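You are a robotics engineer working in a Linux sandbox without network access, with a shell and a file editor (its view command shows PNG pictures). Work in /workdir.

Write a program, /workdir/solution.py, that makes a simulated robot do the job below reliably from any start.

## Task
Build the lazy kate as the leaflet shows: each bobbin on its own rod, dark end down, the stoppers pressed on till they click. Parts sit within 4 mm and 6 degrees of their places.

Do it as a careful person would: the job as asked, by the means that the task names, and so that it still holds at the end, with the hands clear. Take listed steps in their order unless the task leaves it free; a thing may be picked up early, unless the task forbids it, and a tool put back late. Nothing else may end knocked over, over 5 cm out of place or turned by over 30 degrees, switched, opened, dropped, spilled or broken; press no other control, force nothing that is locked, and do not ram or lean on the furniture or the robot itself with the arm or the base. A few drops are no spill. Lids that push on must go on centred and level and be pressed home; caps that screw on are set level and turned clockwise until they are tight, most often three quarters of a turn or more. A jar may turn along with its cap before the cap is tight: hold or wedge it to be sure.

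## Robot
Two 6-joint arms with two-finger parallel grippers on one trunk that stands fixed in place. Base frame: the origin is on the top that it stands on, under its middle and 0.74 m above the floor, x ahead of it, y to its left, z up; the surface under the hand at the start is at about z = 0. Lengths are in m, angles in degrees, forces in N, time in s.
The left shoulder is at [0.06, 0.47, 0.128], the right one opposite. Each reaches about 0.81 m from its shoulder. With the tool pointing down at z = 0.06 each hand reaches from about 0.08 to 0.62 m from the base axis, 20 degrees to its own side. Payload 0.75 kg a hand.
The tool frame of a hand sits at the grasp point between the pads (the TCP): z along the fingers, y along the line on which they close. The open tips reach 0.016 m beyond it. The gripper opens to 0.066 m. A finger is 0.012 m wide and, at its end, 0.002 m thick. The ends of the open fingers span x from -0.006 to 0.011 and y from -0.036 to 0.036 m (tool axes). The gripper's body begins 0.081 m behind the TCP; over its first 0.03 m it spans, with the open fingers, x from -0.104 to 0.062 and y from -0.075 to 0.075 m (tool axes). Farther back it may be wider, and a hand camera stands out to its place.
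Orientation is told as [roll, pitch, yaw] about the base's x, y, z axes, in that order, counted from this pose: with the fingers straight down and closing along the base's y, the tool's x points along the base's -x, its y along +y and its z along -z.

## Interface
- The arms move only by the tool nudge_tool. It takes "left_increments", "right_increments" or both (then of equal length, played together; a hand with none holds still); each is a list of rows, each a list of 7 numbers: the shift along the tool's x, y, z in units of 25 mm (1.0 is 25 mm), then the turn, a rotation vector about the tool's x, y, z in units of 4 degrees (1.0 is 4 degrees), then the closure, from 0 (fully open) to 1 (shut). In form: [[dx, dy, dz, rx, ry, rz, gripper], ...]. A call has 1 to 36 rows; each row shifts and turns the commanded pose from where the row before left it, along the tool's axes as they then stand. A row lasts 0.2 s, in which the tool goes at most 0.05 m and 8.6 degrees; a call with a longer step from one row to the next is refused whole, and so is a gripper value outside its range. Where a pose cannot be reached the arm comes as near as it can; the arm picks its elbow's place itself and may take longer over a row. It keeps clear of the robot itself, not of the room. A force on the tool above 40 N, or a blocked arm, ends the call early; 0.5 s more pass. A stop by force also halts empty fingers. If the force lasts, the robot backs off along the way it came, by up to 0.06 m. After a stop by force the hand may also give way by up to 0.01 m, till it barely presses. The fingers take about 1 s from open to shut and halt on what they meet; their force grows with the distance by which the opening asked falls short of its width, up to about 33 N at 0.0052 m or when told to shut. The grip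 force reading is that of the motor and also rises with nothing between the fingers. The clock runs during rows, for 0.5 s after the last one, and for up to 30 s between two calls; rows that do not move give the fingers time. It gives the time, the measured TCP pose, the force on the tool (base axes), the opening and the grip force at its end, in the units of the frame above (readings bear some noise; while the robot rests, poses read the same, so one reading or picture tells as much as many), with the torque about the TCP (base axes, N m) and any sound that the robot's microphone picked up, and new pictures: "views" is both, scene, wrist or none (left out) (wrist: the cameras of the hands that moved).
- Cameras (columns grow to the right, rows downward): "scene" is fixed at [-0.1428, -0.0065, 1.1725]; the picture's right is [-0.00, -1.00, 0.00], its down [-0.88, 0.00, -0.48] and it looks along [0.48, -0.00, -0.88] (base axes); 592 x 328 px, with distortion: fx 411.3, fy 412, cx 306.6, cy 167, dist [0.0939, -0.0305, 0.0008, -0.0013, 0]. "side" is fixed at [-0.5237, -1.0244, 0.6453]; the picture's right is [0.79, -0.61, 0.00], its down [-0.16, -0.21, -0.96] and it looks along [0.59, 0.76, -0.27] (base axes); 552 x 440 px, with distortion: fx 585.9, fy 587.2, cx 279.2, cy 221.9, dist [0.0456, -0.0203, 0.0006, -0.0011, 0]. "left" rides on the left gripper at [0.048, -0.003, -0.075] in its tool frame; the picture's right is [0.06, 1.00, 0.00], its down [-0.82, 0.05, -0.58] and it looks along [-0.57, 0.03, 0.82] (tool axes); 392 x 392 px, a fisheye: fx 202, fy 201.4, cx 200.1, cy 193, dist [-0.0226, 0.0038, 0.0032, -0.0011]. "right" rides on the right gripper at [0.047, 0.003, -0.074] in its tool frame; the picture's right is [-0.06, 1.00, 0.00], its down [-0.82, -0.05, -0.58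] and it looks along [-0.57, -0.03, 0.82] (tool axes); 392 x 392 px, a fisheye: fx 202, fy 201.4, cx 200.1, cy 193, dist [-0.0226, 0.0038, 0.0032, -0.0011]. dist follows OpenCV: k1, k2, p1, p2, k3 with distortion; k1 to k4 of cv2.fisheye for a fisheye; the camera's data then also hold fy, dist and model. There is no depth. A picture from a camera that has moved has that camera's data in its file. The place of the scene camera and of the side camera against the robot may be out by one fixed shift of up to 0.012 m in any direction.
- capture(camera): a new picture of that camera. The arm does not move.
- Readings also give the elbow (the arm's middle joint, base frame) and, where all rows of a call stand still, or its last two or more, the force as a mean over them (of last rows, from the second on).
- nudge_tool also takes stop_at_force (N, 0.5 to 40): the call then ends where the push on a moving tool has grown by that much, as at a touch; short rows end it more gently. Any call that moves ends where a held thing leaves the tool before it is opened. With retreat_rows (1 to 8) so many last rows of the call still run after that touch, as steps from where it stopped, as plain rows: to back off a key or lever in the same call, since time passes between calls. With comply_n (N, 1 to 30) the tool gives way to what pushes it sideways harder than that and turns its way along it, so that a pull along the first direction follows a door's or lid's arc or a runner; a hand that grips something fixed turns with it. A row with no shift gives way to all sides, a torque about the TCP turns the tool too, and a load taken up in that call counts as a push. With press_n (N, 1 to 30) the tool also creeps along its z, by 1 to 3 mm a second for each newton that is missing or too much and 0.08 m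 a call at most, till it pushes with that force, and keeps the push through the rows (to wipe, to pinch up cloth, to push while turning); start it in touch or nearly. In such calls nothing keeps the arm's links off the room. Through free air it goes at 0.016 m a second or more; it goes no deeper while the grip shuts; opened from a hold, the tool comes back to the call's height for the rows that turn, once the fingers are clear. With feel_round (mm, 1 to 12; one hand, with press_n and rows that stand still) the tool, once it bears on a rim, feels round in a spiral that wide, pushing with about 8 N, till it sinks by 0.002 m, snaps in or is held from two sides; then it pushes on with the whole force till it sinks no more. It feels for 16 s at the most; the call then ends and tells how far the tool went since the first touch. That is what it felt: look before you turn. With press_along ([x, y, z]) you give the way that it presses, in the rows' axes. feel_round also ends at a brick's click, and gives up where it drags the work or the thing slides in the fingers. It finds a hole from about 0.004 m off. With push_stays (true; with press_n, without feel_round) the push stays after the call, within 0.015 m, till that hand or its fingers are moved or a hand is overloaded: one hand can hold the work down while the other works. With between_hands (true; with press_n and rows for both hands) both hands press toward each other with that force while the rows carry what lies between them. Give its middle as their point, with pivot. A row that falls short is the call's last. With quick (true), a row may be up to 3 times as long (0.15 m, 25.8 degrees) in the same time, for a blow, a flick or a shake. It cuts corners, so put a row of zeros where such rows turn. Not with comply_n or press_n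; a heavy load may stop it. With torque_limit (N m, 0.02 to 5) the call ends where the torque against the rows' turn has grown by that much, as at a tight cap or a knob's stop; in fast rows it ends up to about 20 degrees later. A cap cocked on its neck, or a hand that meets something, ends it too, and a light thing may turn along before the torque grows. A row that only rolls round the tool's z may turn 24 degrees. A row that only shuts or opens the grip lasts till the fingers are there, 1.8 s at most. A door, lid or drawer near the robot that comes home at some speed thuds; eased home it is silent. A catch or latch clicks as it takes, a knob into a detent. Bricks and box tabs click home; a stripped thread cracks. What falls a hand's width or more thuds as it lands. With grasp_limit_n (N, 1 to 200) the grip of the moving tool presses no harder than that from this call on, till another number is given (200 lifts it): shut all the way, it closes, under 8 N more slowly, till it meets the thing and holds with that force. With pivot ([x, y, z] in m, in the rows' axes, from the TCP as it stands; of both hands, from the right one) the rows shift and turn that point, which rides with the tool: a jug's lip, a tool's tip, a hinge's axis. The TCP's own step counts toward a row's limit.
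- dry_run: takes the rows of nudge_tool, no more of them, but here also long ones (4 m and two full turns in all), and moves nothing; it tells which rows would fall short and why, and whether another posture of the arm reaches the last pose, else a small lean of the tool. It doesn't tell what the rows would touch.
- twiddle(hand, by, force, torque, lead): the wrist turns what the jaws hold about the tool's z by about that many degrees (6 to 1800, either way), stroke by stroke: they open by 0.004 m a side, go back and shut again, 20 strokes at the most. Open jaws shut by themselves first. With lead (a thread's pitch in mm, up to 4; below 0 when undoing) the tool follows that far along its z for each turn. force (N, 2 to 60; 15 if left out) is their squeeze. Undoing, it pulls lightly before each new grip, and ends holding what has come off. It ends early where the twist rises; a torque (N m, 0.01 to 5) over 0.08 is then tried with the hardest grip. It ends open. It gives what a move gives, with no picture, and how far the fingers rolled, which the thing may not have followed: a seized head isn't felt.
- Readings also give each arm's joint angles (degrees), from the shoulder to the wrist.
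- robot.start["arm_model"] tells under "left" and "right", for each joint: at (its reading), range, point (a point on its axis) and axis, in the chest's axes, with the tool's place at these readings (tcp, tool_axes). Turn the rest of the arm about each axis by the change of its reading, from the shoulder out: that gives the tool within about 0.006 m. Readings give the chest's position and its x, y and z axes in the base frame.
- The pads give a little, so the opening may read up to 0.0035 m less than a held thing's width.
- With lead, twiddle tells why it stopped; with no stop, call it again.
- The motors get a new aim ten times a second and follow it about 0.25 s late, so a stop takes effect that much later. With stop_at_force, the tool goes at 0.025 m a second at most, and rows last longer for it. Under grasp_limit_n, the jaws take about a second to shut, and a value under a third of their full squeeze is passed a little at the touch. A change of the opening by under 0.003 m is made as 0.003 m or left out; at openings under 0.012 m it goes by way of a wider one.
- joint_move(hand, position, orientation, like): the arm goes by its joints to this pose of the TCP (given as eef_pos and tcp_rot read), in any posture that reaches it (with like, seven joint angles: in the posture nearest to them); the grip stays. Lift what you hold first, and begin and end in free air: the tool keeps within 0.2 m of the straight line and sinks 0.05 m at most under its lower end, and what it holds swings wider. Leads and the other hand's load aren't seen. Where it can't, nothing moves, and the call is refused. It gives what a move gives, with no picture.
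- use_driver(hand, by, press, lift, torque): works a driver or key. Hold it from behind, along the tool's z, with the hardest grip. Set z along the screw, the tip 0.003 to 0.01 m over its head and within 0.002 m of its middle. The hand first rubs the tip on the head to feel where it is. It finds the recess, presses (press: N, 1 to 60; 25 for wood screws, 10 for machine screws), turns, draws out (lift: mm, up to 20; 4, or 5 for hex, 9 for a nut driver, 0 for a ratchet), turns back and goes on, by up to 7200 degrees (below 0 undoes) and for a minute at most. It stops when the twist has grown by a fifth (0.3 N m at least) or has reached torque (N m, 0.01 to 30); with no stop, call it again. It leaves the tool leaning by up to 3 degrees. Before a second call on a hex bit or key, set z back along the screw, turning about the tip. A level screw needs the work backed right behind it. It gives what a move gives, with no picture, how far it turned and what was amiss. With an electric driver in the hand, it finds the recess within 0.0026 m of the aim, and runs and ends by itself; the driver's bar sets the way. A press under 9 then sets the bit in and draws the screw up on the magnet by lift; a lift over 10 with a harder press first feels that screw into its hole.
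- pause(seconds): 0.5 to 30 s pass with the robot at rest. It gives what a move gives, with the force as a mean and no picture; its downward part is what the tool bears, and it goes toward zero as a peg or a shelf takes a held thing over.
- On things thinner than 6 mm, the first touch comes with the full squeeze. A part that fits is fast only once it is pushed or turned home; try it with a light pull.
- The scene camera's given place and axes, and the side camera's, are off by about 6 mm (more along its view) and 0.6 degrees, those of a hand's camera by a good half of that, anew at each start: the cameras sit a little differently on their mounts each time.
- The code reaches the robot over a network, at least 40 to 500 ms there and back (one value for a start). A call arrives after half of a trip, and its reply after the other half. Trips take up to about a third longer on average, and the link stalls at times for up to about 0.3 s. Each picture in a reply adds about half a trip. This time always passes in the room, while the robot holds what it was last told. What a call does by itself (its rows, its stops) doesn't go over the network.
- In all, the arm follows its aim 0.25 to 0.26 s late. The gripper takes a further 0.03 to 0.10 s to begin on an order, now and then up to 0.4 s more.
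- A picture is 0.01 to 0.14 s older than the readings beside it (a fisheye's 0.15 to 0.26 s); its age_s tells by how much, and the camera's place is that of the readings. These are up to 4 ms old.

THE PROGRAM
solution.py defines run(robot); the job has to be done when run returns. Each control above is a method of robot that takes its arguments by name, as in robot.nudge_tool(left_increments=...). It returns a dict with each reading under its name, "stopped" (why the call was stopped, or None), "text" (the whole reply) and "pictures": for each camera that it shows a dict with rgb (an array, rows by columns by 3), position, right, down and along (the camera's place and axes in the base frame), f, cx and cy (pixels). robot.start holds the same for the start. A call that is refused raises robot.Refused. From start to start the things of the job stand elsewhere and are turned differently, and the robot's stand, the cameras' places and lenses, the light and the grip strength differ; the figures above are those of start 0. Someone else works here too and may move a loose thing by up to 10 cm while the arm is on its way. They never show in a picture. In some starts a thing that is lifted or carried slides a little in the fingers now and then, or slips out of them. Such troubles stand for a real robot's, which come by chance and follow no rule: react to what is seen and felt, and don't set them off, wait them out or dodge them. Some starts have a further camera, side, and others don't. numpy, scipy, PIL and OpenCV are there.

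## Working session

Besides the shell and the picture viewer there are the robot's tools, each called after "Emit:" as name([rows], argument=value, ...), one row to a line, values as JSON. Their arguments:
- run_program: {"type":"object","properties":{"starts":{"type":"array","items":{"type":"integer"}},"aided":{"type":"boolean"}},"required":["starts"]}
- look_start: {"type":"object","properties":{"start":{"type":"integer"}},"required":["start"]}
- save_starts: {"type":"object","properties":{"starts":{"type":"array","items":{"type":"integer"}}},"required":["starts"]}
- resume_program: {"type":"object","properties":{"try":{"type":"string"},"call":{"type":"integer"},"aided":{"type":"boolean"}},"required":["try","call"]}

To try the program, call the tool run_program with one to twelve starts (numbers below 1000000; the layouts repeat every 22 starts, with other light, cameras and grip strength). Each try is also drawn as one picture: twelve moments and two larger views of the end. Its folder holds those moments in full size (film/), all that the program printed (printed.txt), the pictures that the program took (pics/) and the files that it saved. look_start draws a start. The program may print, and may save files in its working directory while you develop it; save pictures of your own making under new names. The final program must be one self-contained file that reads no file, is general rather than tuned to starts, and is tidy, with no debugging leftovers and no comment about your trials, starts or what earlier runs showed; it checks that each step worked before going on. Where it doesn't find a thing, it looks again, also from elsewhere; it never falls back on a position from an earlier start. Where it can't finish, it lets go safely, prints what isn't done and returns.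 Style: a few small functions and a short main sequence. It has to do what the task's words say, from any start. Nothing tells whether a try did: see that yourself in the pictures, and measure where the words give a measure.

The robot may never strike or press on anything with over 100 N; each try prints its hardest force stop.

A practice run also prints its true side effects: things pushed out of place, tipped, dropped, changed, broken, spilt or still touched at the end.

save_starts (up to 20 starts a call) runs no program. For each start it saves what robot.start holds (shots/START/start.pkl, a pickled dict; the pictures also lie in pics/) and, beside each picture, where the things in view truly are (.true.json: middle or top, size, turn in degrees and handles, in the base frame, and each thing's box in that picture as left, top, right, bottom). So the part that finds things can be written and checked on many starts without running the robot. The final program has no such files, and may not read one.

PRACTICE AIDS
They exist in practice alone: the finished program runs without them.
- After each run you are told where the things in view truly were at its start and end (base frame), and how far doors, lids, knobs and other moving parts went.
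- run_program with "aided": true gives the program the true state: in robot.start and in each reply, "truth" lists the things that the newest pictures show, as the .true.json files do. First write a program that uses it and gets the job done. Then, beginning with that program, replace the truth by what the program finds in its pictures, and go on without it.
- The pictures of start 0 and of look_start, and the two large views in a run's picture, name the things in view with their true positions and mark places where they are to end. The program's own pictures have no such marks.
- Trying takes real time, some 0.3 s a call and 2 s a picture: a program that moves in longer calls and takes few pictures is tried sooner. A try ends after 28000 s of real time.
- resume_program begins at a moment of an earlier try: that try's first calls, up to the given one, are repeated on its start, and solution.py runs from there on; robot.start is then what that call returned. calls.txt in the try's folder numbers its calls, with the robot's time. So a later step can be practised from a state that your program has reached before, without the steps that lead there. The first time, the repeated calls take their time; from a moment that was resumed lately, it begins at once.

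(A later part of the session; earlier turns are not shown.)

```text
start 5: the program ran to its end; ended at 209 s after 50 calls; force stops 1, the hardest at 42 N; side effects: kate rod0 is still touched; kate bobbin cream is still touched; picture: runs/017_start5/film.png
truly, at the start (base frame, m): steel rod middle [0.365, 0.255, 0.088], turned -90.0 degrees; felt brake pad middle [0.275, 0.24, 0.021], turned -90.0 degrees; spinning bobbin middle [0.401, -0.339, 0.026], turned -12.0 degrees; steel rod middle [0.365, 0.31, 0.088], turned -90.0 degrees; felt brake pad middle [0.275, 0.308, 0.021], turned -90.0 degrees; spinning bobbin middle [0.288, -0.122, 0.059], turned -69.0 degrees; steel rod middle [0.365, 0.365, 0.088], turned -90.0 degrees; felt brake pad middle [0.275, 0.376, 0.021], turned -90.0 degrees; spinning bobbin middle [0.436, 0.02, 0.059], turned -102.0 degrees; wooden stopper middle [0.16, 0.15, 0.013], turned -19.0 degrees; wooden stopper middle [0.213, 0.079, 0.022], turned -54.0 degrees; wooden stopper middle [0.152, -0.072, 0.013], turned 21.0 degrees; napkin basket middle [0.32, -0.56, 0.025], turned -90.0 degrees; leaflet middle [0.519, 0.065, 0.473], turned -89.0 degrees; yellow t-shirt middle [0.324, 0.734, 0.039], its own corners (two of the hem, then the upper outer ends) [[0.265, 0.728, 0.006], [0.306, 0.733, 0.005], [0.361, 0.636, 0.005], [0.278, 0.81, 0.005]], the middle of its top edge [0.417, 0.727, 0.005], 20% lying open
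truly, at the end (base frame, m): steel rod middle [0.324, -0.016, 0.141], turned -140.0 degrees; felt brake pad middle [0.275, 0.24, 0.021], turned -90.0 degrees; spinning bobbin middle [0.401, -0.339, 0.026], turned -12.0 degrees; steel rod middle [0.365, 0.31, 0.088], turned -90.0 degrees; felt brake pad middle [0.275, 0.308, 0.021], turned -90.0 degrees; spinning bobbin middle [0.289, -0.091, 0.065], turned -70.0 degrees; steel rod middle [0.365, 0.365, 0.088], turned -90.0 degrees; felt brake pad middle [0.275, 0.376, 0.021], turned -90.0 degrees; spinning bobbin middle [0.436, 0.02, 0.059], turned -102.0 degrees; wooden stopper middle [0.16, 0.15, 0.013], turned -19.0 degrees; wooden stopper middle [0.213, 0.079, 0.022], turned -54.0 degrees; wooden stopper middle [0.152, -0.072, 0.013], turned 21.0 degrees; lazy kate base middle [0.325, 0.07, 0.024], turned -90.0 degrees; lazy kate board middle [0.325, 0.07, 0.016], turned -90.0 degrees; leaflet middle [0.519, 0.065, 0.473], turned -89.0 degrees; bobbin winder cord middle [0.647, 0.194, 0.157]
Trying again, as the right arm was stopped: stopped in row 26 (right hand): the force on the tool passed its limit at 42 N (the readings are from after the stop); the commanded pose is now the measured one.
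Traceback (most recent call last):
  File "/workdir/kate.py", line 778, in travel
    return arm.follow(np.vstack([arm.swing(a, b) for a, b in zip(route, route[1:])]))
           ~~~~~~~~~~^^^^^^^^^^^^^^^^^^^^^^^^^^^^^^^^^^^^^^^^^^^^^^^^^^^^^^^^^^^^^^^^
  File "/workdir/kate.py", line 581, in follow
    self.send(rows, **options)
    ~~~~~~~~~^^^^^^^^^^^^^^^^^
  File "/workdir/kate.py", line 593, in send
    raise Trouble(f"the {self.hand} arm was stopped: {reason}")
kate.Trouble: the right arm was stopped: stopped in row 26 (right hand): the force on the tool passed its limit at 42 N (the readings are from after the stop); the commanded pose is now the measured one

During handling of the above exception, another exception occurred:

Traceback (most recent call last):
  File "/workdir/kate.py", line 1141, in put_down
    spot = spots[carry(place, arm, np.array([lifting(spot) for spot in spots]))[0]]
                 ~~~~~^^^^^^^^^^^^^^^^^^^^^^^^^^^^^^^^^^^^^^^^^^^^^^^^^^^^^^^^^
  File "/workdir/dev/shim.py", line 34, in g
    try: r=f(*a,**k)
           ~^^^^^^^^
  File "/workdir/kate.py", line 1125, in carry
    raise Trouble(f"there is no room to set the {part.name} down as it is held")
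kate.Trouble: there is no room to set the rod down as it is held
calls 50 time 208.9

start 7: the program ran to its end; ended at 2542 s after 650 calls; force stops 0; side effects: none; picture: runs/017_start7/film.png
truly, at the start (base frame, m): steel rod middle [0.365, 0.255, 0.088], turned -90.0 degrees; felt brake pad middle [0.275, 0.24, 0.021], turned -90.0 degrees; spinning bobbin middle [0.399, -0.316, 0.05], turned 101.0 degrees; steel rod middle [0.365, 0.31, 0.088], turned -90.0 degrees; felt brake pad middle [0.275, 0.308, 0.021], turned -90.0 degrees; spinning bobbin middle [0.238, -0.106, 0.059], turned 82.0 degrees; steel rod middle [0.365, 0.365, 0.088], turned -90.0 degrees; felt brake pad middle [0.275, 0.376, 0.021], turned -90.0 degrees; spinning bobbin middle [0.415, -0.046, 0.059], turned -170.0 degrees; wooden stopper middle [0.126, 0.143, 0.013], turned 131.0 degrees; wooden stopper middle [0.246, -0.043, 0.022], turned 43.0 degrees; wooden stopper middle [0.129, -0.013, 0.013], turned 94.0 degrees; napkin basket middle [0.32, -0.56, 0.025], turned -90.0 degrees; leaflet middle [0.529, 0.051, 0.473], turned -89.0 degrees; yellow t-shirt middle [0.324, 0.734, 0.039], its own corners (two of the hem, then the upper outer ends) [[0.265, 0.728, 0.006], [0.306, 0.733, 0.005], [0.361, 0.636, 0.005], [0.278, 0.81, 0.005]], the middle of its top edge [0.417, 0.727, 0.005], 20% lying open; lazy kate base middle [0.325, 0.07, 0.024], turned -90.0 degrees
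truly, at the end (base frame, m): steel rod middle [0.325, -0.015, 0.092], turned -140.0 degrees; felt brake pad middle [0.325, 0.069, 0.043], turned -86.0 degrees; spinning bobbin middle [0.399, -0.316, 0.05], turned 101.0 degrees; steel rod middle [0.325, 0.07, 0.092], turned -179.0 degrees; felt brake pad middle [0.326, 0.155, 0.043], turned -92.0 degrees; spinning bobbin middle [0.268, -0.149, 0.059], turned 82.0 degrees; steel rod middle [0.325, 0.155, 0.092], turned -52.0 degrees; felt brake pad middle [0.326, -0.015, 0.043], turned 12.0 degrees; spinning bobbin middle [0.415, -0.046, 0.059], turned -170.0 degrees; wooden stopper middle [0.126, 0.143, 0.013], turned 131.0 degrees; wooden stopper middle [0.246, -0.043, 0.022], turned 43.0 degrees; wooden stopper middle [0.129, -0.013, 0.013], turned 94.0 degrees; napkin basket middle [0.32, -0.56, 0.025], turned -90.0 degrees; lazy kate board middle [0.325, 0.07, 0.016], turned -90.0 degrees; lazy kate base middle [0.325, 0.07, 0.024], turned -90.0 degrees; yellow t-shirt middle [0.324, 0.734, 0.039], its own corners (two of the hem, then the upper outer ends) [[0.265, 0.728, 0.006], [0.306, 0.733, 0.005], [0.361, 0.636, 0.005], [0.278, 0.81, 0.005]], the middle of its top edge [0.417, 0.727, 0.005], 20% lying open
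Trying again, as no part for the middle grey bobbin is found or can be reached.
Trying again, as no part for the middle grey bobbin is found or can be reached.
Trying again, as no part for the middle grey bobbin is found or can be reached.
Trying again, as no part for the middle grey bobbin is found or can be reached.
Trying again, as no part for the middle grey bobbin is found or can be reached.
Trying again, as no part for the middle grey bobbin is found or can be reached.
Trying again, as no part for the middle grey bobbin is found or can be reached.
Trying again, as no part for the middle grey bobbin is found or can be reached.
Trying again, as no part for the middle grey bobbin is found or can be reached.
Trying again, as no part for the middle grey bobbin is found or can be reached.
Trying again, as no part for the middle grey bobbin is found or can be reached.
Trying again, as no part for the middle grey bobbin is found or can be reached.
Not done: the middle grey bobbin, the right teal bobbin, the left orange bobbin, the right stopper, the middle stopper, the left stopper.
calls 650 time 2542.3

start 10: the program ran to its end; ended at 2464 s after 781 calls; force stops 0; side effects: none; picture: runs/017_start10/film.png
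truly, at the start (base frame, m): steel rod middle [0.365, 0.255, 0.088], turned -90.0 degrees; felt brake pad middle [0.275, 0.24, 0.021], turned -90.0 degrees; spinning bobbin middle [0.383, -0.299, 0.054], turned 124.0 degrees; steel rod middle [0.365, 0.31, 0.088], turned -90.0 degrees; felt brake pad middle [0.275, 0.308, 0.021], turned -90.0 degrees; spinning bobbin middle [0.229, -0.13, 0.059], turned 70.0 degrees; steel rod middle [0.365, 0.365, 0.088], turned -90.0 degrees; felt brake pad middle [0.275, 0.376, 0.021], turned -90.0 degrees; spinning bobbin middle [0.471, -0.012, 0.054], turned 8.0 degrees; wooden stopper middle [0.151, 0.136, 0.012], turned -156.0 degrees; wooden stopper middle [0.118, 0.048, 0.013], turned -155.0 degrees; wooden stopper middle [0.245, -0.049, 0.022], turned -81.0 degrees; napkin basket middle [0.32, -0.56, 0.025], turned -90.0 degrees; leaflet middle [0.519, 0.062, 0.473], turned -89.0 degrees; lazy kate base middle [0.325, 0.07, 0.024], turned -90.0 degrees; lazy kate board middle [0.325, 0.07, 0.016], turned -90.0 degrees
truly, at the end (base frame, m): steel rod middle [0.325, -0.015, 0.092], turned 178.0 degrees; felt brake pad middle [0.326, 0.07, 0.043], turned -83.0 degrees; spinning bobbin middle [0.326, 0.156, 0.097], turned 48.0 degrees; steel rod middle [0.325, 0.07, 0.092], turned 178.0 degrees; felt brake pad middle [0.325, 0.155, 0.043], turned -105.0 degrees; spinning bobbin middle [0.225, -0.12, 0.032], turned 52.0 degrees; steel rod middle [0.326, 0.155, 0.092], turned -73.0 degrees; felt brake pad middle [0.326, -0.015, 0.043], turned 31.0 degrees; spinning bobbin middle [0.471, -0.012, 0.054], turned 8.0 degrees; wooden stopper middle [0.151, 0.136, 0.012], turned -156.0 degrees; wooden stopper middle [0.118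, 0.048, 0.013], turned -155.0 degrees; wooden stopper middle [0.245, -0.049, 0.022], turned -81.0 degrees; napkin basket middle [0.32, -0.56, 0.025], turned -90.0 degrees; lazy kate board middle [0.325, 0.07, 0.016], turned -90.0 degrees; lazy kate base middle [0.325, 0.07, 0.024], turned -90.0 degrees; yellow t-shirt middle [0.324, 0.734, 0.039], its own corners (two of the hem, then the upper outer ends) [[0.265, 0.728, 0.006], [0.306, 0.733, 0.005], [0.361, 0.636, 0.005], [0.278, 0.81, 0.005]], the middle of its top edge [0.417, 0.727, 0.005], 20% lying open
Trying again, as no part for the middle grey bobbin is found or can be reached.
Trying again, as no part for the middle grey bobbin is found or can be reached.
Trying again, as no part for the middle grey bobbin is found or can be reached.
Trying again, as no part for the middle grey bobbin is found or can be reached.
Trying again, as no part for the middle grey bobbin is found or can be reached.
Trying again, as no part for the middle grey bobbin is found or can be reached.
Trying again, as no part for the middle grey bobbin is found or can be reached.
Trying again, as no part for the middle grey bobbin is found or can be reached.
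Trying again, as no part for the middle grey bobbin is found or can be reached.
Trying again, as no part for the middle grey bobbin is found or can be reached.
Trying again, as no part for the middle grey bobbin is found or can be reached.
Trying again, as no part for the middle grey bobbin is found or can be reached.
Not done: the middle grey bobbin, the right teal bobbin, the right stopper, the middle stopper, the left stopper.
calls 781 time 2463.5

start 12: the program ran to its end; ended at 217 s after 52 calls; force stops 1, the hardest at 48 N; side effects: kate rod0 is still touched; picture: runs/017_start12/film.png
truly, at the start (base frame, m): steel rod middle [0.365, 0.255, 0.088], turned -90.0 degrees; felt brake pad middle [0.275, 0.24, 0.021], turned -90.0 degrees; spinning bobbin middle [0.447, -0.295, 0.054], turned -140.0 degrees; steel rod middle [0.365, 0.31, 0.088], turned -90.0 degrees; felt brake pad middle [0.275, 0.308, 0.021], turned -90.0 degrees; spinning bobbin middle [0.234, -0.132, 0.059], turned 1.0 degrees; steel rod middle [0.365, 0.365, 0.088], turned -90.0 degrees; felt brake pad middle [0.275, 0.376, 0.021], turned -90.0 degrees; spinning bobbin middle [0.401, -0.151, 0.059], turned -171.0 degrees; wooden stopper middle [0.14, 0.141, 0.013], turned 84.0 degrees; wooden stopper middle [0.152, 0.028, 0.013], turned -80.0 degrees; wooden stopper middle [0.249, 0.086, 0.022], turned -161.0 degrees; napkin basket middle [0.32, -0.56, 0.025], turned -90.0 degrees; leaflet middle [0.529, 0.08, 0.473], turned -90.0 degrees; lazy kate base middle [0.325, 0.07, 0.024], turned -90.0 degrees; lazy kate board middle [0.325, 0.07, 0.016], turned -90.0 degrees
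truly, at the end (base frame, m): steel rod middle [0.326, -0.016, 0.144], turned 180.0 degrees; felt brake pad middle [0.275, 0.24, 0.021], turned -90.0 degrees; spinning bobbin middle [0.447, -0.295, 0.054], turned -140.0 degrees; steel rod middle [0.365, 0.31, 0.088], turned -90.0 degrees; felt brake pad middle [0.275, 0.308, 0.021], turned -90.0 degrees; spinning bobbin middle [0.234, -0.132, 0.059], turned 1.0 degrees; steel rod middle [0.365, 0.365, 0.088], turned -90.0 degrees; felt brake pad middle [0.275, 0.376, 0.021], turned -90.0 degrees; spinning bobbin middle [0.401, -0.151, 0.059], turned -172.0 degrees; wooden stopper middle [0.14, 0.141, 0.013], turned 84.0 degrees; wooden stopper middle [0.152, 0.028, 0.013], turned -80.0 degrees; wooden stopper middle [0.249, 0.086, 0.022], turned -161.0 degrees; lazy kate base middle [0.325, 0.07, 0.024], turned -90.0 degrees; lazy kate board middle [0.325, 0.07, 0.016], turned -90.0 degrees; leaflet middle [0.529, 0.08, 0.473], turned -90.0 degrees; weaving frame board middle [0.195, 0.07, -0.287], turned -90.0 degrees
Trying again, as the right arm was stopped: stopped in row 35 (right hand): the force on the tool passed its limit at 48 N (the readings are from after the stop); the commanded pose is now the measured one.
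Traceback (most recent call last):
  File "/workdir/kate.py", line 778, in travel
    return arm.follow(np.vstack([arm.swing(a, b) for a, b in zip(route, route[1:])]))
           ~~~~~~~~~~^^^^^^^^^^^^^^^^^^^^^^^^^^^^^^^^^^^^^^^^^^^^^^^^^^^^^^^^^^^^^^^^
  File "/workdir/kate.py", line 581, in follow
    self.send(rows, **options)
    ~~~~~~~~~^^^^^^^^^^^^^^^^^
  File "/workdir/kate.py", line 593, in send
    raise Trouble(f"the {self.hand} arm was stopped: {reason}")
kate.Trouble: the right arm was stopped: stopped in row 35 (right hand): the force on the tool passed its limit at 48 N (the readings are from after the stop); the commanded pose is now the measured one

During handling of the above exception, another exception occurred:

Traceback (most recent call last):
  File "/workdir/kate.py", line 1141, in put_down
    spot = spots[carry(place, arm, np.array([lifting(spot) for spot in spots]))[0]]
                 ~~~~~^^^^^^^^^^^^^^^^^^^^^^^^^^^^^^^^^^^^^^^^^^^^^^^^^^^^^^^^^
  File "/workdir/dev/shim.py", line 34, in g
    try: r=f(*a,**k)
           ~^^^^^^^^
  File "/workdir/kate.py", line 1125, in carry
    raise Trouble(f"there is no room to set the {part.name} down as it is held")
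kate.Trouble: there is no room to set the rod down as it is held
calls 52 time 216.6

start 15: the program ran to its end; ended at 2647 s after 663 calls; force stops 0; side effects: none; picture: runs/017_start15/film.png
truly, at the start (base frame, m): steel rod middle [0.365, 0.255, 0.088], turned -90.0 degrees; felt brake pad middle [0.275, 0.24, 0.021], turned -90.0 degrees; spinning bobbin middle [0.422, -0.221, 0.059], turned -2.0 degrees; steel rod middle [0.365, 0.31, 0.088], turned -90.0 degrees; felt brake pad middle [0.275, 0.308, 0.021], turned -90.0 degrees; spinning bobbin middle [0.246, -0.148, 0.059], turned 16.0 degrees; steel rod middle [0.365, 0.365, 0.088], turned -90.0 degrees; felt brake pad middle [0.275, 0.376, 0.021], turned -90.0 degrees; spinning bobbin middle [0.419, -0.138, 0.059], turned -33.0 degrees; wooden stopper middle [0.137, 0.147, 0.013], turned 91.0 degrees; wooden stopper middle [0.143, -0.01, 0.013], turned -141.0 degrees; wooden stopper middle [0.335, -0.143, 0.022], turned 20.0 degrees; napkin basket middle [0.32, -0.56, 0.025], turned -90.0 degrees; leaflet middle [0.531, 0.055, 0.473], turned -91.0 degrees; lazy kate base middle [0.325, 0.07, 0.024], turned -90.0 degrees; lazy kate board middle [0.325, 0.07, 0.016], turned -90.0 degrees
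truly, at the end (base frame, m): steel rod middle [0.325, -0.016, 0.092], turned -145.0 degrees; felt brake pad middle [0.326, -0.016, 0.043], turned -81.0 degrees; spinning bobbin middle [0.421, -0.222, 0.059], turned -2.0 degrees; steel rod middle [0.324, 0.069, 0.092], turned 178.0 degrees; felt brake pad middle [0.325, 0.068, 0.043], turned -102.0 degrees; spinning bobbin middle [0.238, -0.157, 0.059], turned 14.0 degrees; steel rod middle [0.325, 0.155, 0.092], turned -132.0 degrees; felt brake pad middle [0.325, 0.154, 0.043], turned 32.0 degrees; spinning bobbin middle [0.419, -0.139, 0.059], turned -33.0 degrees; wooden stopper middle [0.137, 0.147, 0.013], turned 91.0 degrees; wooden stopper middle [0.143, -0.01, 0.013], turned -141.0 degrees; wooden stopper middle [0.335, -0.144, 0.022], turned 20.0 degrees; napkin basket middle [0.32, -0.56, 0.025], turned -90.0 degrees; lazy kate board middle [0.325, 0.069, 0.016], turned -90.0 degrees; lazy kate base middle [0.325, 0.069, 0.024], turned -90.0 degrees; yellow t-shirt middle [0.324, 0.734, 0.039], its own corners (two of the hem, then the upper outer ends) [[0.265, 0.728, 0.006], [0.306, 0.733, 0.005], [0.361, 0.636, 0.005], [0.278, 0.81, 0.005]], the middle of its top edge [0.417, 0.727, 0.005], 20% lying open
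truly, parts that move: label printer lid turns from 0 (shut) to 100 (open) degrees: -0 at the start, -0 to -0 on the way, -0 at the end
Trying again, as no part for the middle grey bobbin is found or can be reached.
Trying again, as no part for the middle grey bobbin is found or can be reached.
Trying again, as no part for the middle grey bobbin is found or can be reached.
Trying again, as no part for the middle grey bobbin is found or can be reached.
Trying again, as no part for the middle grey bobbin is found or can be reached.
Trying again, as no part for the middle grey bobbin is found or can be reached.
Trying again, as no part for the middle grey bobbin is found or can be reached.
Trying again, as no part for the middle grey bobbin is found or can be reached.
Trying again, as no part for the middle grey bobbin is found or can be reached.
Trying again, as no part for the middle grey bobbin is found or can be reached.
Trying again, as no part for the middle grey bobbin is found or can be reached.
Trying again, as no part for the middle grey bobbin is found or can be reached.
Not done: the middle grey bobbin, the right teal bobbin, the left orange bobbin, the right stopper, the middle stopper, the left stopper.
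calls 663 time 2646.6

start 16: the program ran to its end; ended at 516 s after 161 calls; force stops 0; side effects: kate rod1 is still touched; kate rod0 is still touched; picture: runs/017_start16/film.png
truly, at the start (base frame, m): steel rod middle [0.365, 0.205, 0.088], turned -90.0 degrees; felt brake pad middle [0.275, 0.19, 0.021], turned -90.0 degrees; spinning bobbin middle [0.371, -0.347, 0.05], turned 138.0 degrees; steel rod middle [0.365, 0.26, 0.088], turned -90.0 degrees; felt brake pad middle [0.275, 0.258, 0.021], turned -90.0 degrees; spinning bobbin middle [0.228, -0.237, 0.059], turned 30.0 degrees; steel rod middle [0.365, 0.315, 0.088], turned -90.0 degrees; felt brake pad middle [0.275, 0.326, 0.021], turned -90.0 degrees; spinning bobbin middle [0.47, 0.075, 0.054], turned 128.0 degrees; wooden stopper middle [0.149, 0.083, 0.013], turned 155.0 degrees; wooden stopper middle [0.136, -0.08, 0.013], turned 135.0 degrees; wooden stopper middle [0.158, -0.023, 0.013], turned 90.0 degrees; lazy kate base middle [0.325, 0.02, 0.024], turned -90.0 degrees; lazy kate board middle [0.325, 0.02, 0.016], turned -90.0 degrees; leaflet middle [0.519, 0.02, 0.473], turned -89.0 degrees; yellow t-shirt middle [0.324, 0.684, 0.039], its own corners (two of the hem, then the upper outer ends) [[0.265, 0.677, 0.006], [0.306, 0.683, 0.005], [0.362, 0.586, 0.005], [0.278, 0.76, 0.005]], the middle of its top edge [0.417, 0.677, 0.005], 20% lying open
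truly, at the end (base frame, m): steel rod middle [0.333, -0.072, 0.092], turned -134.0 degrees; felt brake pad middle [0.276, 0.189, 0.021], turned -90.0 degrees; spinning bobbin middle [0.371, -0.347, 0.05], turned 138.0 degrees; steel rod middle [0.32, -0.072, 0.114], turned 166.0 degrees; felt brake pad middle [0.276, 0.257, 0.021], turned -90.0 degrees; spinning bobbin middle [0.212, -0.224, 0.031], turned 46.0 degrees; steel rod middle [0.366, 0.314, 0.088], turned -90.0 degrees; felt brake pad middle [0.276, 0.325, 0.021], turned -90.0 degrees; spinning bobbin middle [0.472, 0.075, 0.054], turned 129.0 degrees; wooden stopper middle [0.149, 0.083, 0.013], turned 155.0 degrees; wooden stopper middle [0.136, -0.08, 0.013], turned 135.0 degrees; wooden stopper middle [0.158, -0.023, 0.013], turned 90.0 degrees; lazy kate base middle [0.327, 0.018, 0.024], turned -90.0 degrees; lazy kate board middle [0.326, 0.019, 0.016], turned -90.0 degrees; weaving frame board middle [0.195, 0.02, -0.287], turned -90.0 degrees; leaflet middle [0.519, 0.02, 0.473], turned -89.0 degrees
Trying again, as the rod is not in its seat.
Trying again, as the rod does not go in.
Traceback (most recent call last):
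  File "/workdir/dev/shim.py", line 34, in g
    try: r=f(*a,**k)
           ~^^^^^^^^
  File "/workdir/kate.py", line 1193, in insert
    thread(place, arm, part, seat)
    ~~~~~~^^^^^^^^^^^^^^^^^^^^^^^^
  File "/workdir/kate.py", line 1168, in thread
    raise Trouble(f"the {part.name} does not go in")
kate.Trouble: the rod does not go in

During handling of the above exception, another exception occurred:

Traceback (most recent call last):
  File "/workdir/kate.py", line 1141, in put_down
    spot = spots[carry(place, arm, np.array([lifting(spot) for spot in spots]))[0]]
                 ~~~~~^^^^^^^^^^^^^^^^^^^^^^^^^^^^^^^^^^^^^^^^^^^^^^^^^^^^^^^^^
  File "/workdir/dev/shim.py", line 34, in g
    try: r=f(*a,**k)
           ~^^^^^^^^
  File "/workdir/kate.py", line 1125, in carry
    raise Trouble(f"there is no room to set the {part.name} down as it is held")
kate.Trouble: there is no room to set the rod down as it is held
calls 161 time 515.7

start 18: the program ran to its end; ended at 2421 s after 746 calls; force stops 0; side effects: none; picture: runs/017_start18/film.png
truly, at the start (base frame, m): steel rod middle [0.365, 0.255, 0.088], turned -90.0 degrees; felt brake pad middle [0.275, 0.24, 0.021], turned -90.0 degrees; spinning bobbin middle [0.389, -0.189, 0.059], turned 87.0 degrees; steel rod middle [0.365, 0.31, 0.088], turned -90.0 degrees; felt brake pad middle [0.275, 0.308, 0.021], turned -90.0 degrees; spinning bobbin middle [0.13, -0.109, 0.05], turned 35.0 degrees; steel rod middle [0.365, 0.365, 0.088], turned -90.0 degrees; felt brake pad middle [0.275, 0.376, 0.021], turned -90.0 degrees; spinning bobbin middle [0.468, -0.106, 0.055], turned -129.0 degrees; wooden stopper middle [0.173, 0.127, 0.013], turned 126.0 degrees; wooden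 stopper middle [0.249, 0.032, 0.022], turned 83.0 degrees; wooden stopper middle [0.301, -0.106, 0.022], turned 52.0 degrees; napkin basket middle [0.32, -0.56, 0.025], turned -90.0 degrees; yellow t-shirt middle [0.324, 0.734, 0.039], its own corners (two of the hem, then the upper outer ends) [[0.265, 0.728, 0.006], [0.306, 0.733, 0.005], [0.361, 0.636, 0.005], [0.278, 0.81, 0.005]], the middle of its top edge [0.417, 0.727, 0.005], 20% lying open; shirt basket middle [0.32, 0.732, 0.025], turned -90.0 degrees
truly, at the end (base frame, m): steel rod middle [0.326, -0.016, 0.092], turned 179.0 degrees; felt brake pad middle [0.327, 0.069, 0.043], turned -84.0 degrees; spinning bobbin middle [0.394, -0.177, 0.035], turned 47.0 degrees; steel rod middle [0.326, 0.068, 0.092], turned -176.0 degrees; felt brake pad middle [0.327, 0.154, 0.043], turned -100.0 degrees; spinning bobbin middle [0.327, 0.068, 0.097], turned 133.0 degrees; steel rod middle [0.33, 0.15, 0.092], turned -45.0 degrees; felt brake pad middle [0.326, -0.016, 0.043], turned 11.0 degrees; spinning bobbin middle [0.468, -0.106, 0.055], turned -128.0 degrees; wooden stopper middle [0.173, 0.127, 0.013], turned 126.0 degrees; wooden stopper middle [0.249, 0.032, 0.022], turned 83.0 degrees; wooden stopper middle [0.301, -0.106, 0.022], turned 52.0 degrees; napkin basket middle [0.32, -0.56, 0.025], turned -90.0 degrees; lazy kate board middle [0.325, 0.07, 0.016], turned -90.0 degrees; lazy kate base middle [0.326, 0.069, 0.024], turned -90.0 degrees; yellow t-shirt middle [0.324, 0.734, 0.039], its own corners (two of the hem, then the upper outer ends) [[0.265, 0.728, 0.006], [0.306, 0.733, 0.005], [0.361, 0.636, 0.005], [0.278, 0.81, 0.005]], the middle of its top edge [0.417, 0.727, 0.005], 20% lying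 open
truly, parts that move: label printer lid turns from 0 (shut) to 100 (open) degrees: -0 at the start, -0 to -0 on the way, -0 at the end
Trying again, as the felt pad does not slide down.
Trying again, as the grey bobbin does not slide down.
Trying again, as no part for the right teal bobbin is found or can be reached.
Trying again, as no part for the right teal bobbin is found or can be reached.
Trying again, as no part for the right teal bobbin is found or can be reached.
Trying again, as no part for the right teal bobbin is found or can be reached.
Trying again, as no part for the right teal bobbin is found or can be reached.
Trying again, as no part for the right teal bobbin is found or can be reached.
Trying again, as no part for the right teal bobbin is found or can be reached.
Trying again, as no part for the right teal bobbin is found or can be reached.
Trying again, as no part for the right teal bobbin is found or can be reached.
Trying again, as no part for the right teal bobbin is found or can be reached.
Not done: the right teal bobbin, the left orange bobbin, the right stopper, the middle stopper, the left stopper.
calls 746 time 2421.0

start 19: the program ran to its end; ended at 224 s after 50 calls; force stops 1, the hardest at 45 N; side effects: kate rod0 is still touched; picture: runs/017_start19/film.png
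truly, at the start (base frame, m): steel rod middle [0.365, 0.205, 0.088], turned -90.0 degrees; felt brake pad middle [0.275, 0.19, 0.021], turned -90.0 degrees; spinning bobbin middle [0.405, -0.261, 0.059], turned 93.0 degrees; steel rod middle [0.365, 0.26, 0.088], turned -90.0 degrees; felt brake pad middle [0.275, 0.258, 0.021], turned -90.0 degrees; spinning bobbin middle [0.211, -0.17, 0.059], turned 126.0 degrees; steel rod middle [0.365, 0.315, 0.088], turned -90.0 degrees; felt brake pad middle [0.275, 0.326, 0.021], turned -90.0 degrees; spinning bobbin middle [0.418, -0.061, 0.059], turned -177.0 degrees; wooden stopper middle [0.247, 0.105, 0.022], turned -76.0 degrees; wooden stopper middle [0.122, -0.078, 0.013], turned 150.0 degrees; wooden stopper middle [0.097, 0.019, 0.013], turned -128.0 degrees; napkin basket middle [0.32, -0.61, 0.025], turned -90.0 degrees; leaflet middle [0.536, 0.01, 0.473], turned -90.0 degrees; lazy kate base middle [0.325, 0.02, 0.024], turned -90.0 degrees
truly, at the end (base frame, m): steel rod middle [0.336, -0.062, 0.138], turned -171.0 degrees; felt brake pad middle [0.275, 0.19, 0.021], turned -90.0 degrees; spinning bobbin middle [0.405, -0.261, 0.059], turned 93.0 degrees; steel rod middle [0.365, 0.26, 0.088], turned -90.0 degrees; felt brake pad middle [0.275, 0.258, 0.021], turned -90.0 degrees; spinning bobbin middle [0.141, -0.183, 0.026], turned 96.0 degrees; steel rod middle [0.365, 0.315, 0.088], turned -90.0 degrees; felt brake pad middle [0.275, 0.326, 0.021], turned -90.0 degrees; spinning bobbin middle [0.418, -0.061, 0.059], turned -177.0 degrees; wooden stopper middle [0.247, 0.105, 0.022], turned -76.0 degrees; wooden stopper middle [0.122, -0.078, 0.013], turned 150.0 degrees; wooden stopper middle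 [0.097, 0.019, 0.013], turned -128.0 degrees; lazy kate base middle [0.325, 0.02, 0.024], turned -90.0 degrees; lazy kate board middle [0.325, 0.02, 0.016], turned -90.0 degrees; leaflet middle [0.536, 0.01, 0.473], turned -90.0 degrees; label printer lid middle [0.762, -0.14, 0.225], turned to -0.0 degrees (shut 0.0, open 100.0)
truly, parts that move: label printer lid turns from 0 (shut) to 100 (open) degrees: -0 at the start, -0 to -0 on the way, -0 at the end
Trying again, as the right arm was stopped: stopped in row 30 (right hand): the force on the tool passed its limit at 45 N (the readings are from after the stop); the commanded pose is now the measured one.
Traceback (most recent call last):
  File "/workdir/kate.py", line 778, in travel
    return arm.follow(np.vstack([arm.swing(a, b) for a, b in zip(route, route[1:])]))
           ~~~~~~~~~~^^^^^^^^^^^^^^^^^^^^^^^^^^^^^^^^^^^^^^^^^^^^^^^^^^^^^^^^^^^^^^^^
  File "/workdir/kate.py", line 581, in follow
    self.send(rows, **options)
    ~~~~~~~~~^^^^^^^^^^^^^^^^^
  File "/workdir/kate.py", line 593, in send
    raise Trouble(f"the {self.hand} arm was stopped: {reason}")
kate.Trouble: the right arm was stopped: stopped in row 30 (right hand): the force on the tool passed its limit at 45 N (the readings are from after the stop); the commanded pose is now the measured one

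During handling of the above exception, another exception occurred:

Traceback (most recent call last):
  File "/workdir/kate.py", line 1141, in put_down
    spot = spots[carry(place, arm, np.array([lifting(spot) for spot in spots]))[0]]
                 ~~~~~^^^^^^^^^^^^^^^^^^^^^^^^^^^^^^^^^^^^^^^^^^^^^^^^^^^^^^^^^
  File "/workdir/dev/shim.py", line 34, in g
    try: r=f(*a,**k)
           ~^^^^^^^^
  File "/workdir/kate.py", line 1125, in carry
    raise Trouble(f"there is no room to set the {part.name} down as it is held")
kate.Trouble: there is no room to set the rod down as it is held
calls 50 time 223.7

start 20: the program ran to its end; ended at 355 s after 135 calls; force stops 0; side effects: kate rod0 is still touched; picture: runs/017_start20/film.png
truly, at the start (base frame, m): steel rod middle [0.365, 0.255, 0.088], turned -90.0 degrees; felt brake pad middle [0.275, 0.24, 0.021], turned -90.0 degrees; spinning bobbin middle [0.452, -0.178, 0.058], turned 86.0 degrees; steel rod middle [0.365, 0.31, 0.088], turned -90.0 degrees; felt brake pad middle [0.275, 0.308, 0.021], turned -90.0 degrees; spinning bobbin middle [0.144, -0.172, 0.026], turned -77.0 degrees; steel rod middle [0.365, 0.365, 0.088], turned -90.0 degrees; felt brake pad middle [0.275, 0.376, 0.021], turned -90.0 degrees; spinning bobbin middle [0.436, 0.063, 0.059], turned -29.0 degrees; wooden stopper middle [0.177, 0.157, 0.013], turned -3.0 degrees; wooden stopper middle [0.148, -0.007, 0.013], turned -154.0 degrees; wooden stopper middle [0.347, -0.153, 0.022], turned 171.0 degrees; napkin basket middle [0.32, -0.56, 0.025], turned -90.0 degrees; leaflet middle [0.526, 0.093, 0.473], turned -90.0 degrees; lazy kate base middle [0.325, 0.07, 0.024], turned -90.0 degrees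; lazy kate board middle [0.325, 0.07, 0.016], turned -90.0 degrees
truly, at the end (base frame, m): steel rod middle [0.325, -0.02, 0.114], turned -180.0 degrees; felt brake pad middle [0.275, 0.24, 0.021], turned -90.0 degrees; spinning bobbin middle [0.452, -0.178, 0.058], turned 87.0 degrees; steel rod middle [0.365, 0.31, 0.088], turned -90.0 degrees; felt brake pad middle [0.275, 0.308, 0.021], turned -90.0 degrees; spinning bobbin middle [0.144, -0.172, 0.026], turned -77.0 degrees; steel rod middle [0.365, 0.365, 0.088], turned -90.0 degrees; felt brake pad middle [0.275, 0.376, 0.021], turned -90.0 degrees; spinning bobbin middle [0.436, 0.063, 0.059], turned -29.0 degrees; wooden stopper middle [0.177, 0.157, 0.013], turned -3.0 degrees; wooden stopper middle [0.148, -0.007, 0.013], turned -154.0 degrees; wooden stopper middle [0.347, -0.153, 0.022], turned 171.0 degrees; lazy kate base middle [0.325, 0.069, 0.024], turned -90.0 degrees; lazy kate board middle [0.325, 0.07, 0.016], turned -90.0 degrees; label printer plug middle [0.552, 0.03, 0.255], turned 90.0 degrees; label printer cord middle [0.616, 0.003, 0.159]
Trying again, as the rod does not go in.
Traceback (most recent call last):
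  File "/workdir/dev/shim.py", line 34, in g
    try: r=f(*a,**k)
           ~^^^^^^^^
  File "/workdir/kate.py", line 1193, in insert
    thread(place, arm, part, seat)
    ~~~~~~^^^^^^^^^^^^^^^^^^^^^^^^
  File "/workdir/kate.py", line 1168, in thread
    raise Trouble(f"the {part.name} does not go in")
kate.Trouble: the rod does not go in

During handling of the above exception, another exception occurred:

Traceback (most recent call last):
  File "/workdir/kate.py", line 1141, in put_down
    spot = spots[carry(place, arm, np.array([lifting(spot) for spot in spots]))[0]]
                 ~~~~~^^^^^^^^^^^^^^^^^^^^^^^^^^^^^^^^^^^^^^^^^^^^^^^^^^^^^^^^^
  File "/workdir/dev/shim.py", line 34, in g
    try: r=f(*a,**k)
           ~^^^^^^^^
  File "/workdir/kate.py", line 1125, in carry
    raise Trouble(f"there is no room to set the {part.name} down as it is held")
kate.Trouble: there is no room to set the rod down as it is held
calls 135 time 355.2
```

```bash
cd /workdir; head -45 runs/017_start0/spy.txt | cut -c1-260
```

```text
[2 2s] board True [315.7  16.1]
[5 12s] board True [315.7  16.1]
[5 12s] SURVEY
[7 16s]   look lr 1458 0.67  
[8 16s]   stock fe 0.80/0.9 fe 0.83/1.0 fe 0.86/1.0
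[10 22s]   look l 868 0.71  
[13 31s]   look r 1106 0.68  
[14 36s]   locate 0.00 grey bobbin l82.3/0 e[-256.1  524.   -22.2]
[14 36s]   locate 0.40 teal bobbin l6.2/0 e[-0.2 -8.9 -9.3]
[14 36s]   locate 0.55 orange bobbin l1.3/0 e[-3.9 -9.8 -9.8]
[14 36s]   locate 0.21 stopper l90.0/0 e[99.8  2.3 35.8]
[14 36s]   locate 0.21 stopper l90.0/0 e[99.8  2.1 35.8]
[14 36s]   locate 0.21 stopper l90.0/0 e[99.8  3.2 35.8]
[16 50s]   look l 981 0.68  
[19 59s]   look r 400 0.73  
[20 64s]   locate 0.03 grey bobbin l85.6/0 e[-341.6  558.7  -24.2]
[20 64s]   locate 0.03 teal bobbin l85.6/0 e[-340.5  563.2  -25.4]
[20 64s]   locate 0.34 orange bobbin l1.0/0 e[ -2.9  -9.3 -10.7]
[20 64s]   locate 0.21 stopper l90.0/0 e[99.8  3.9 35.8]
[20 64s]   locate 0.20 stopper l90.0/0 e[99.7  2.  35.8]
[20 64s]   locate 0.21 stopper l90.0/0 e[99.8  3.7 35.8]
[22 81s]   look l 865 0.70  
[25 93s]   look r 648 0.58  
[26 99s]   locate 0.02 grey bobbin l76.8/0 e[-261.9  524.6  -20.3]
[26 99s]   locate 0.02 teal bobbin l86.6/0 e[-340.   558.6  -28.7]
[26 99s]   locate 0.02 orange bobbin l85.7/0 e[-340.   558.3  -27.1]
[26 99s]   locate 0.05 stopper l89.9/0 e[-14.7  -4.3  -2.9]
[26 99s]   locate 0.05 stopper l90.2/0 e[-11.   -5.3  -3.5]
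[26 99s]   locate 0.05 stopper l89.9/0 e[-14.7  -4.3  -2.9]
[28 117s]   look l 970 0.73  
[31 125s]   look r 1020 0.63  
[32 129s]   locate 0.08 grey bobbin l7.8/0 e[-267.6  -47.9   -6.7]
[32 129s]   locate 0.02 teal bobbin l78.1/0 e[-340.7  590.3  -26.4]
[32 129s]   locate 0.06 orange bobbin l6.5/0 e[-268.5  -48.6   -7. ]
[32 129s]   locate -0.01 stopper l90.1/0 e[ 85.  304.1  -3.3]
[32 129s]   locate -0.01 stopper l90.1/0 e[ 85.  304.1  -3.4]
[32 129s]   locate -0.01 stopper l90.1/0 e[ 85.  304.1  -3.2]
[34 150s]   look l 793 0.73  
[37 160s]   look r 199 0.67  
[38 165s]   locate 0.04 grey bobbin l5.2/0 e[-268.   -42.5   -7.5]
[38 165s]   locate 0.04 teal bobbin l11.6/0 e[-249.8 -265.5   -4.9]
[38 165s]   locate 0.03 orange bobbin l6.1/0 e[-264.7  -40.1   -7.3]
[38 165s]   locate -0.06 stopper l90.1/0 e[ 85.5 305.3  -3.1]
[38 165s]   locate -0.07 stopper l90.1/0 e[ 85.5 305.3  -3.3]
[38 165s]   locate -0.06 stopper l90.1/0 e[ 85.5 305.3  -3.4]
```

```bash
cd /workdir; for S in 1 20; do echo == $S; grep -v locate runs/017_start$S/spy.txt | sed -n '/PICK/,$p' | head -42 | cut -c1-170; done
```

```text
== 1
[38 161s] PICK rod left [364. 254.  88.] grip 45 az 10 tilt 45 least 1
[40 189s]   look l 471 0.70 rod l1.3/0 e[-3.4 -1.5 -0.2] 
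[40 189s]   judge 0.76 shows 0.30 0.00
[40 189s]   stock fe 0.87/0.4 fe 0.59/0.1
[42 192s]   look l 363 0.69 rod l1.1/0 e[-3.4 -1.7 -0.5] 
[44 195s]   look l 315 0.61 rod l0.8/0 e[-3.4 -2.  -0.8] 
[47 200s]   look l 353 0.63 rod l0.6/1 e[-3.2 -1.9  2. ] 
[47 200s]   width 0.0068
[47 200s] INSERT the right rod
[49 210s]   way 0 az -80
[53 221s]   look lr 792 0.38 rod l1.0/0 e[-1.  -1.5  0.9] @[ 1.   1.9 26.9] F[-0.3  0.3  0.7]
[56 226s]   look lr 774 0.36 rod l0.7/1 e[-1.3 -1.6  1.3] @[-1.9  2.   9.3] F[ 0.  -0.5  1.2]
[59 232s]   look lr 746 0.36 rod l0.6/0 e[-1.  -1.7  0.3] @[ 0.7 -1.7  3.3] F[-0.3 -0.8  0.9]
[62 238s]   look lr 739 0.36 rod l0.6/1 e[-1.4 -1.8 -0.7] @[ 0.7 -0.5  3.3] F[-0.3 -0.1  1. ]
[65 242s]   look lr 746 0.35 rod l0.5/2 e[-1.  -0.9 -2.1] @[ 1.  -1.6 -3.1] F[-0.4  2.1  5.6]
[68 246s]   look lr 736 0.32 rod l0.5/4 e[-1.3 -0.3 -1.5] @[  0.1  -0.9 -16.4] F[-1.4  1.3  5.7]
[71 249s]   look lr 687 0.33 rod l0.5/3 e[-1.7 -0.1 -1.4] @[  0.4  -0.7 -19.4] F[ 0.8 -0.1  1.1]
[75 255s]   look lr 706 0.38 rod l2.9/0 e[-1.3  0.4 -0.1] 
[75 255s]   judge 0.30 shows 0.30 0.00
[75 255s] TROUBLE in insert the rod is not in its seat
[77 258s] SURVEY
[82 274s]   look lr 1367 0.68  
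[83 274s]   stock fe 0.79/0.9 fe 0.82/1.0 fe 0.84/1.0
[85 280s]   look l 606 0.79  
[88 288s]   look r 1026 0.66  
[91 304s]   look l 914 0.75  
[94 313s]   look r 329 0.69  
[97 335s]   look l 707 0.75  
[100 347s]   look r 417 0.71  
[103 369s]   look l 835 0.77  
[106 377s]   look r 905 0.64  
[109 401s]   look l 788 0.78  
[112 411s]   look r 125 0.49  
[113 415s]   found rod lost; rod l0.0/0 e[-1.6 -1.2 -0. ]; rod l0.0/0 e[-1.8 -1.2 -0. ]; felt pad l0.0/0 e[-1.3 -1.6 -0. ]; felt pad l0.0/0 e[-1.6 -1.6 -0. ]; felt pad l0
[113 415s] PICK rod left [363. 309.  88.] grip 45 az 10 tilt 45 least 1
[115 441s]   look l 340 0.69 rod l1.0/0 e[-3.5 -1.7 -0.1] 
[115 441s]   judge 0.91 shows 0.30 0.00
[115 441s]   stock fe 0.87/0.2 fe 0.81/0.4
[117 444s]   look l 276 0.65 rod l0.9/0 e[-3.7 -1.4 -0.4] 
[119 447s]   look l 249 0.56 rod l0.8/0 e[-3.8 -1.9 -0.7] 
[122 452s]   look l 257 0.68 rod l1.2/1 e[-4.3 -2.3  3.8] 
[122 452s]   width 0.0068
== 20
[38 161s] PICK rod left [374. 250.  88.] grip 45 az 10 tilt 45 least 1
[40 186s]   look l 422 0.66 rod l1.0/0 e[ 7.2 -5.1 -0.1] 
[40 186s]   judge 0.78 shows 0.30 0.00
[40 186s]   stock fe 0.91/0.2
[42 190s]   look l 342 0.66 rod l1.1/0 e[ 6.9 -5.5 -0.4] 
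[44 193s]   look l 318 0.63 rod l1.0/0 e[ 6.8 -5.7 -0.7] 
[47 198s]   look l 352 0.63 rod l0.2/0 e[ 7.2 -6.4  2.1] 
[47 198s]   width 0.007
[47 198s] INSERT the right rod
[49 208s]   way 0 az -80
[53 219s]   look lr 555 0.61 rod l1.8/1 e[ 8.7 -4.7  3.7] @[ 1.8  3.6 31.7] F[-1.1  0.3  1.2]
[56 225s]   look lr 564 0.60 rod l0.1/1 e[ 8.8 -4.3  4.8] @[ 0.5  0.9 10.8] F[-0.3  0.   0.8]
[59 231s]   look lr 555 0.58 rod l0.3/2 e[ 8.3 -3.8  4.3] @[-0.3  0.3  4.3] F[0.2 0.5 1.4]
[62 235s]   look lr 551 0.57 rod l1.0/1 e[ 8.5 -3.9  4.4] @[ 0.7 -1.9  4.4] F[-0.2  1.5 10.1]
[66 242s]   look lr 548 0.57 rod l0.5/1 e[ 9.2 -3.8  4.3] @[0.5 0.5 4.3] F[1.3 0.1 4. ]
[69 246s]   look lr 557 0.59 rod l2.0/0 e[ 9.1 -3.9  4.2] @[ 0.8 -0.6  4.2] F[-0.7  1.9 10.6]
[73 253s]   look lr 548 0.60 rod l0.1/2 e[ 9.  -3.5  4. ] @[ 0.3 -0.   4. ] F[0.7 0.1 4.4]
[76 257s]   look lr 552 0.59 rod l0.5/1 e[ 8.8 -3.6  3.8] @[ 0.9 -1.3  3.8] F[-1.   2.2 10.4]
[80 264s]   look lr 555 0.60 rod l0.4/2 e[ 9.5 -2.6  3.7] @[-0.2  0.5  3.7] F[ 0.6 -0.9  4.3]
[83 268s]   look lr 551 0.60 rod l0.7/1 e[ 9.4 -3.   3.8] @[ 0.2 -0.5  3.8] F[-0.2  1.2  9.2]
[87 275s]   look lr 549 0.60 rod l0.1/2 e[ 8.9 -2.9  3.8] @[1.1 0.8 3.8] F[-0.2  0.9  4. ]
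[90 281s]   look lr 547 0.60 rod l0.5/2 e[ 9.2 -3.2  3.7] @[-0.2  0.7  3.7] F[0.5 0.1 1.7]
[93 285s]   look lr 554 0.59 rod l1.1/1 e[ 9.1 -3.   5.1] @[ 0.8 -1.1  5.2] F[-2.7  3.1  9. ]
[97 292s]   look lr 552 0.60 rod l0.3/2 e[ 9.5 -3.6  5. ] @[ 0.8 -1.3  5. ] F[0.3 1.1 3.5]
[100 298s]   look lr 550 0.61 rod l0.1/2 e[ 9.7 -3.5  4.9] @[-0.3  0.7  4.9] F[-0.1  0.7  3.6]
[103 302s]   look lr 555 0.59 rod l1.6/0 e[ 9.7 -2.9  4.9] @[ 0.2 -0.7  5. ] F[-1.8  4.  11.5]
[107 310s]   look lr 552 0.59 rod l0.2/2 e[ 9.8 -3.6  4.9] @[ 0.9 -1.6  4.9] F[ 1.  -0.5  4. ]
[110 316s]   look lr 554 0.60 rod l0.2/2 e[ 9.7 -3.5  4.9] @[ 0.7 -0.4  4.9] F[ 0.2 -0.4  4.8]
[113 320s]   look lr 554 0.61 rod l2.0/0 e[ 9.6 -3.3  4.8] @[ 0.8 -0.7  4.8] F[-1.2  1.5 11.4]
[117 327s]   look lr 555 0.59 rod l0.4/2 e[10.  -2.9  4.7] @[ 0.1 -1.   4.7] F[-0.9  1.9  4.9]
[120 331s]   look lr 548 0.59 rod l1.9/0 e[10.3 -2.3  4.6] @[ 0.3 -1.6  4.6] F[-0.9  0.6 11.9]
[124 338s]   look lr 549 0.59 rod l0.0/2 e[ 9.3 -2.8  4.5] @[-0.2  0.4  4.5] F[0.6 1.  5.5]
[127 342s]   look lr 549 0.58 rod l2.0/0 e[ 9.8 -2.4  4.2] @[-0.1  0.3  4.2] F[-0.1  1.2 11.1]
[131 350s]   look lr 546 0.58 rod l0.1/2 e[ 9.4 -2.8  4.2] @[-0.9 -0.6  4.2] F[0.5 0.2 4.3]
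[134 354s]   look lr 547 0.57 rod l1.9/0 e[10.  -2.4  4. ] @[-0.8 -0.7  4. ] F[-2.   2.  12.7]
[135 355s] TROUBLE in insert the rod does not go in
[135 355s] PUT rod [ 196. -272.    6.] 90
[135 355s] TROUBLE in carry there is no room to set the rod down as it is held
```

```bash
cd /workdir; python3 - <<'E'
import cv2,numpy as np
a=[cv2.imread(f'runs/017_start{S}/looks/{n:04d}.jpg') for S,n in ((1,59),(20,59))]
cv2.imwrite('v/a.png',np.vstack(a))
E
```

```text
(no output)
```

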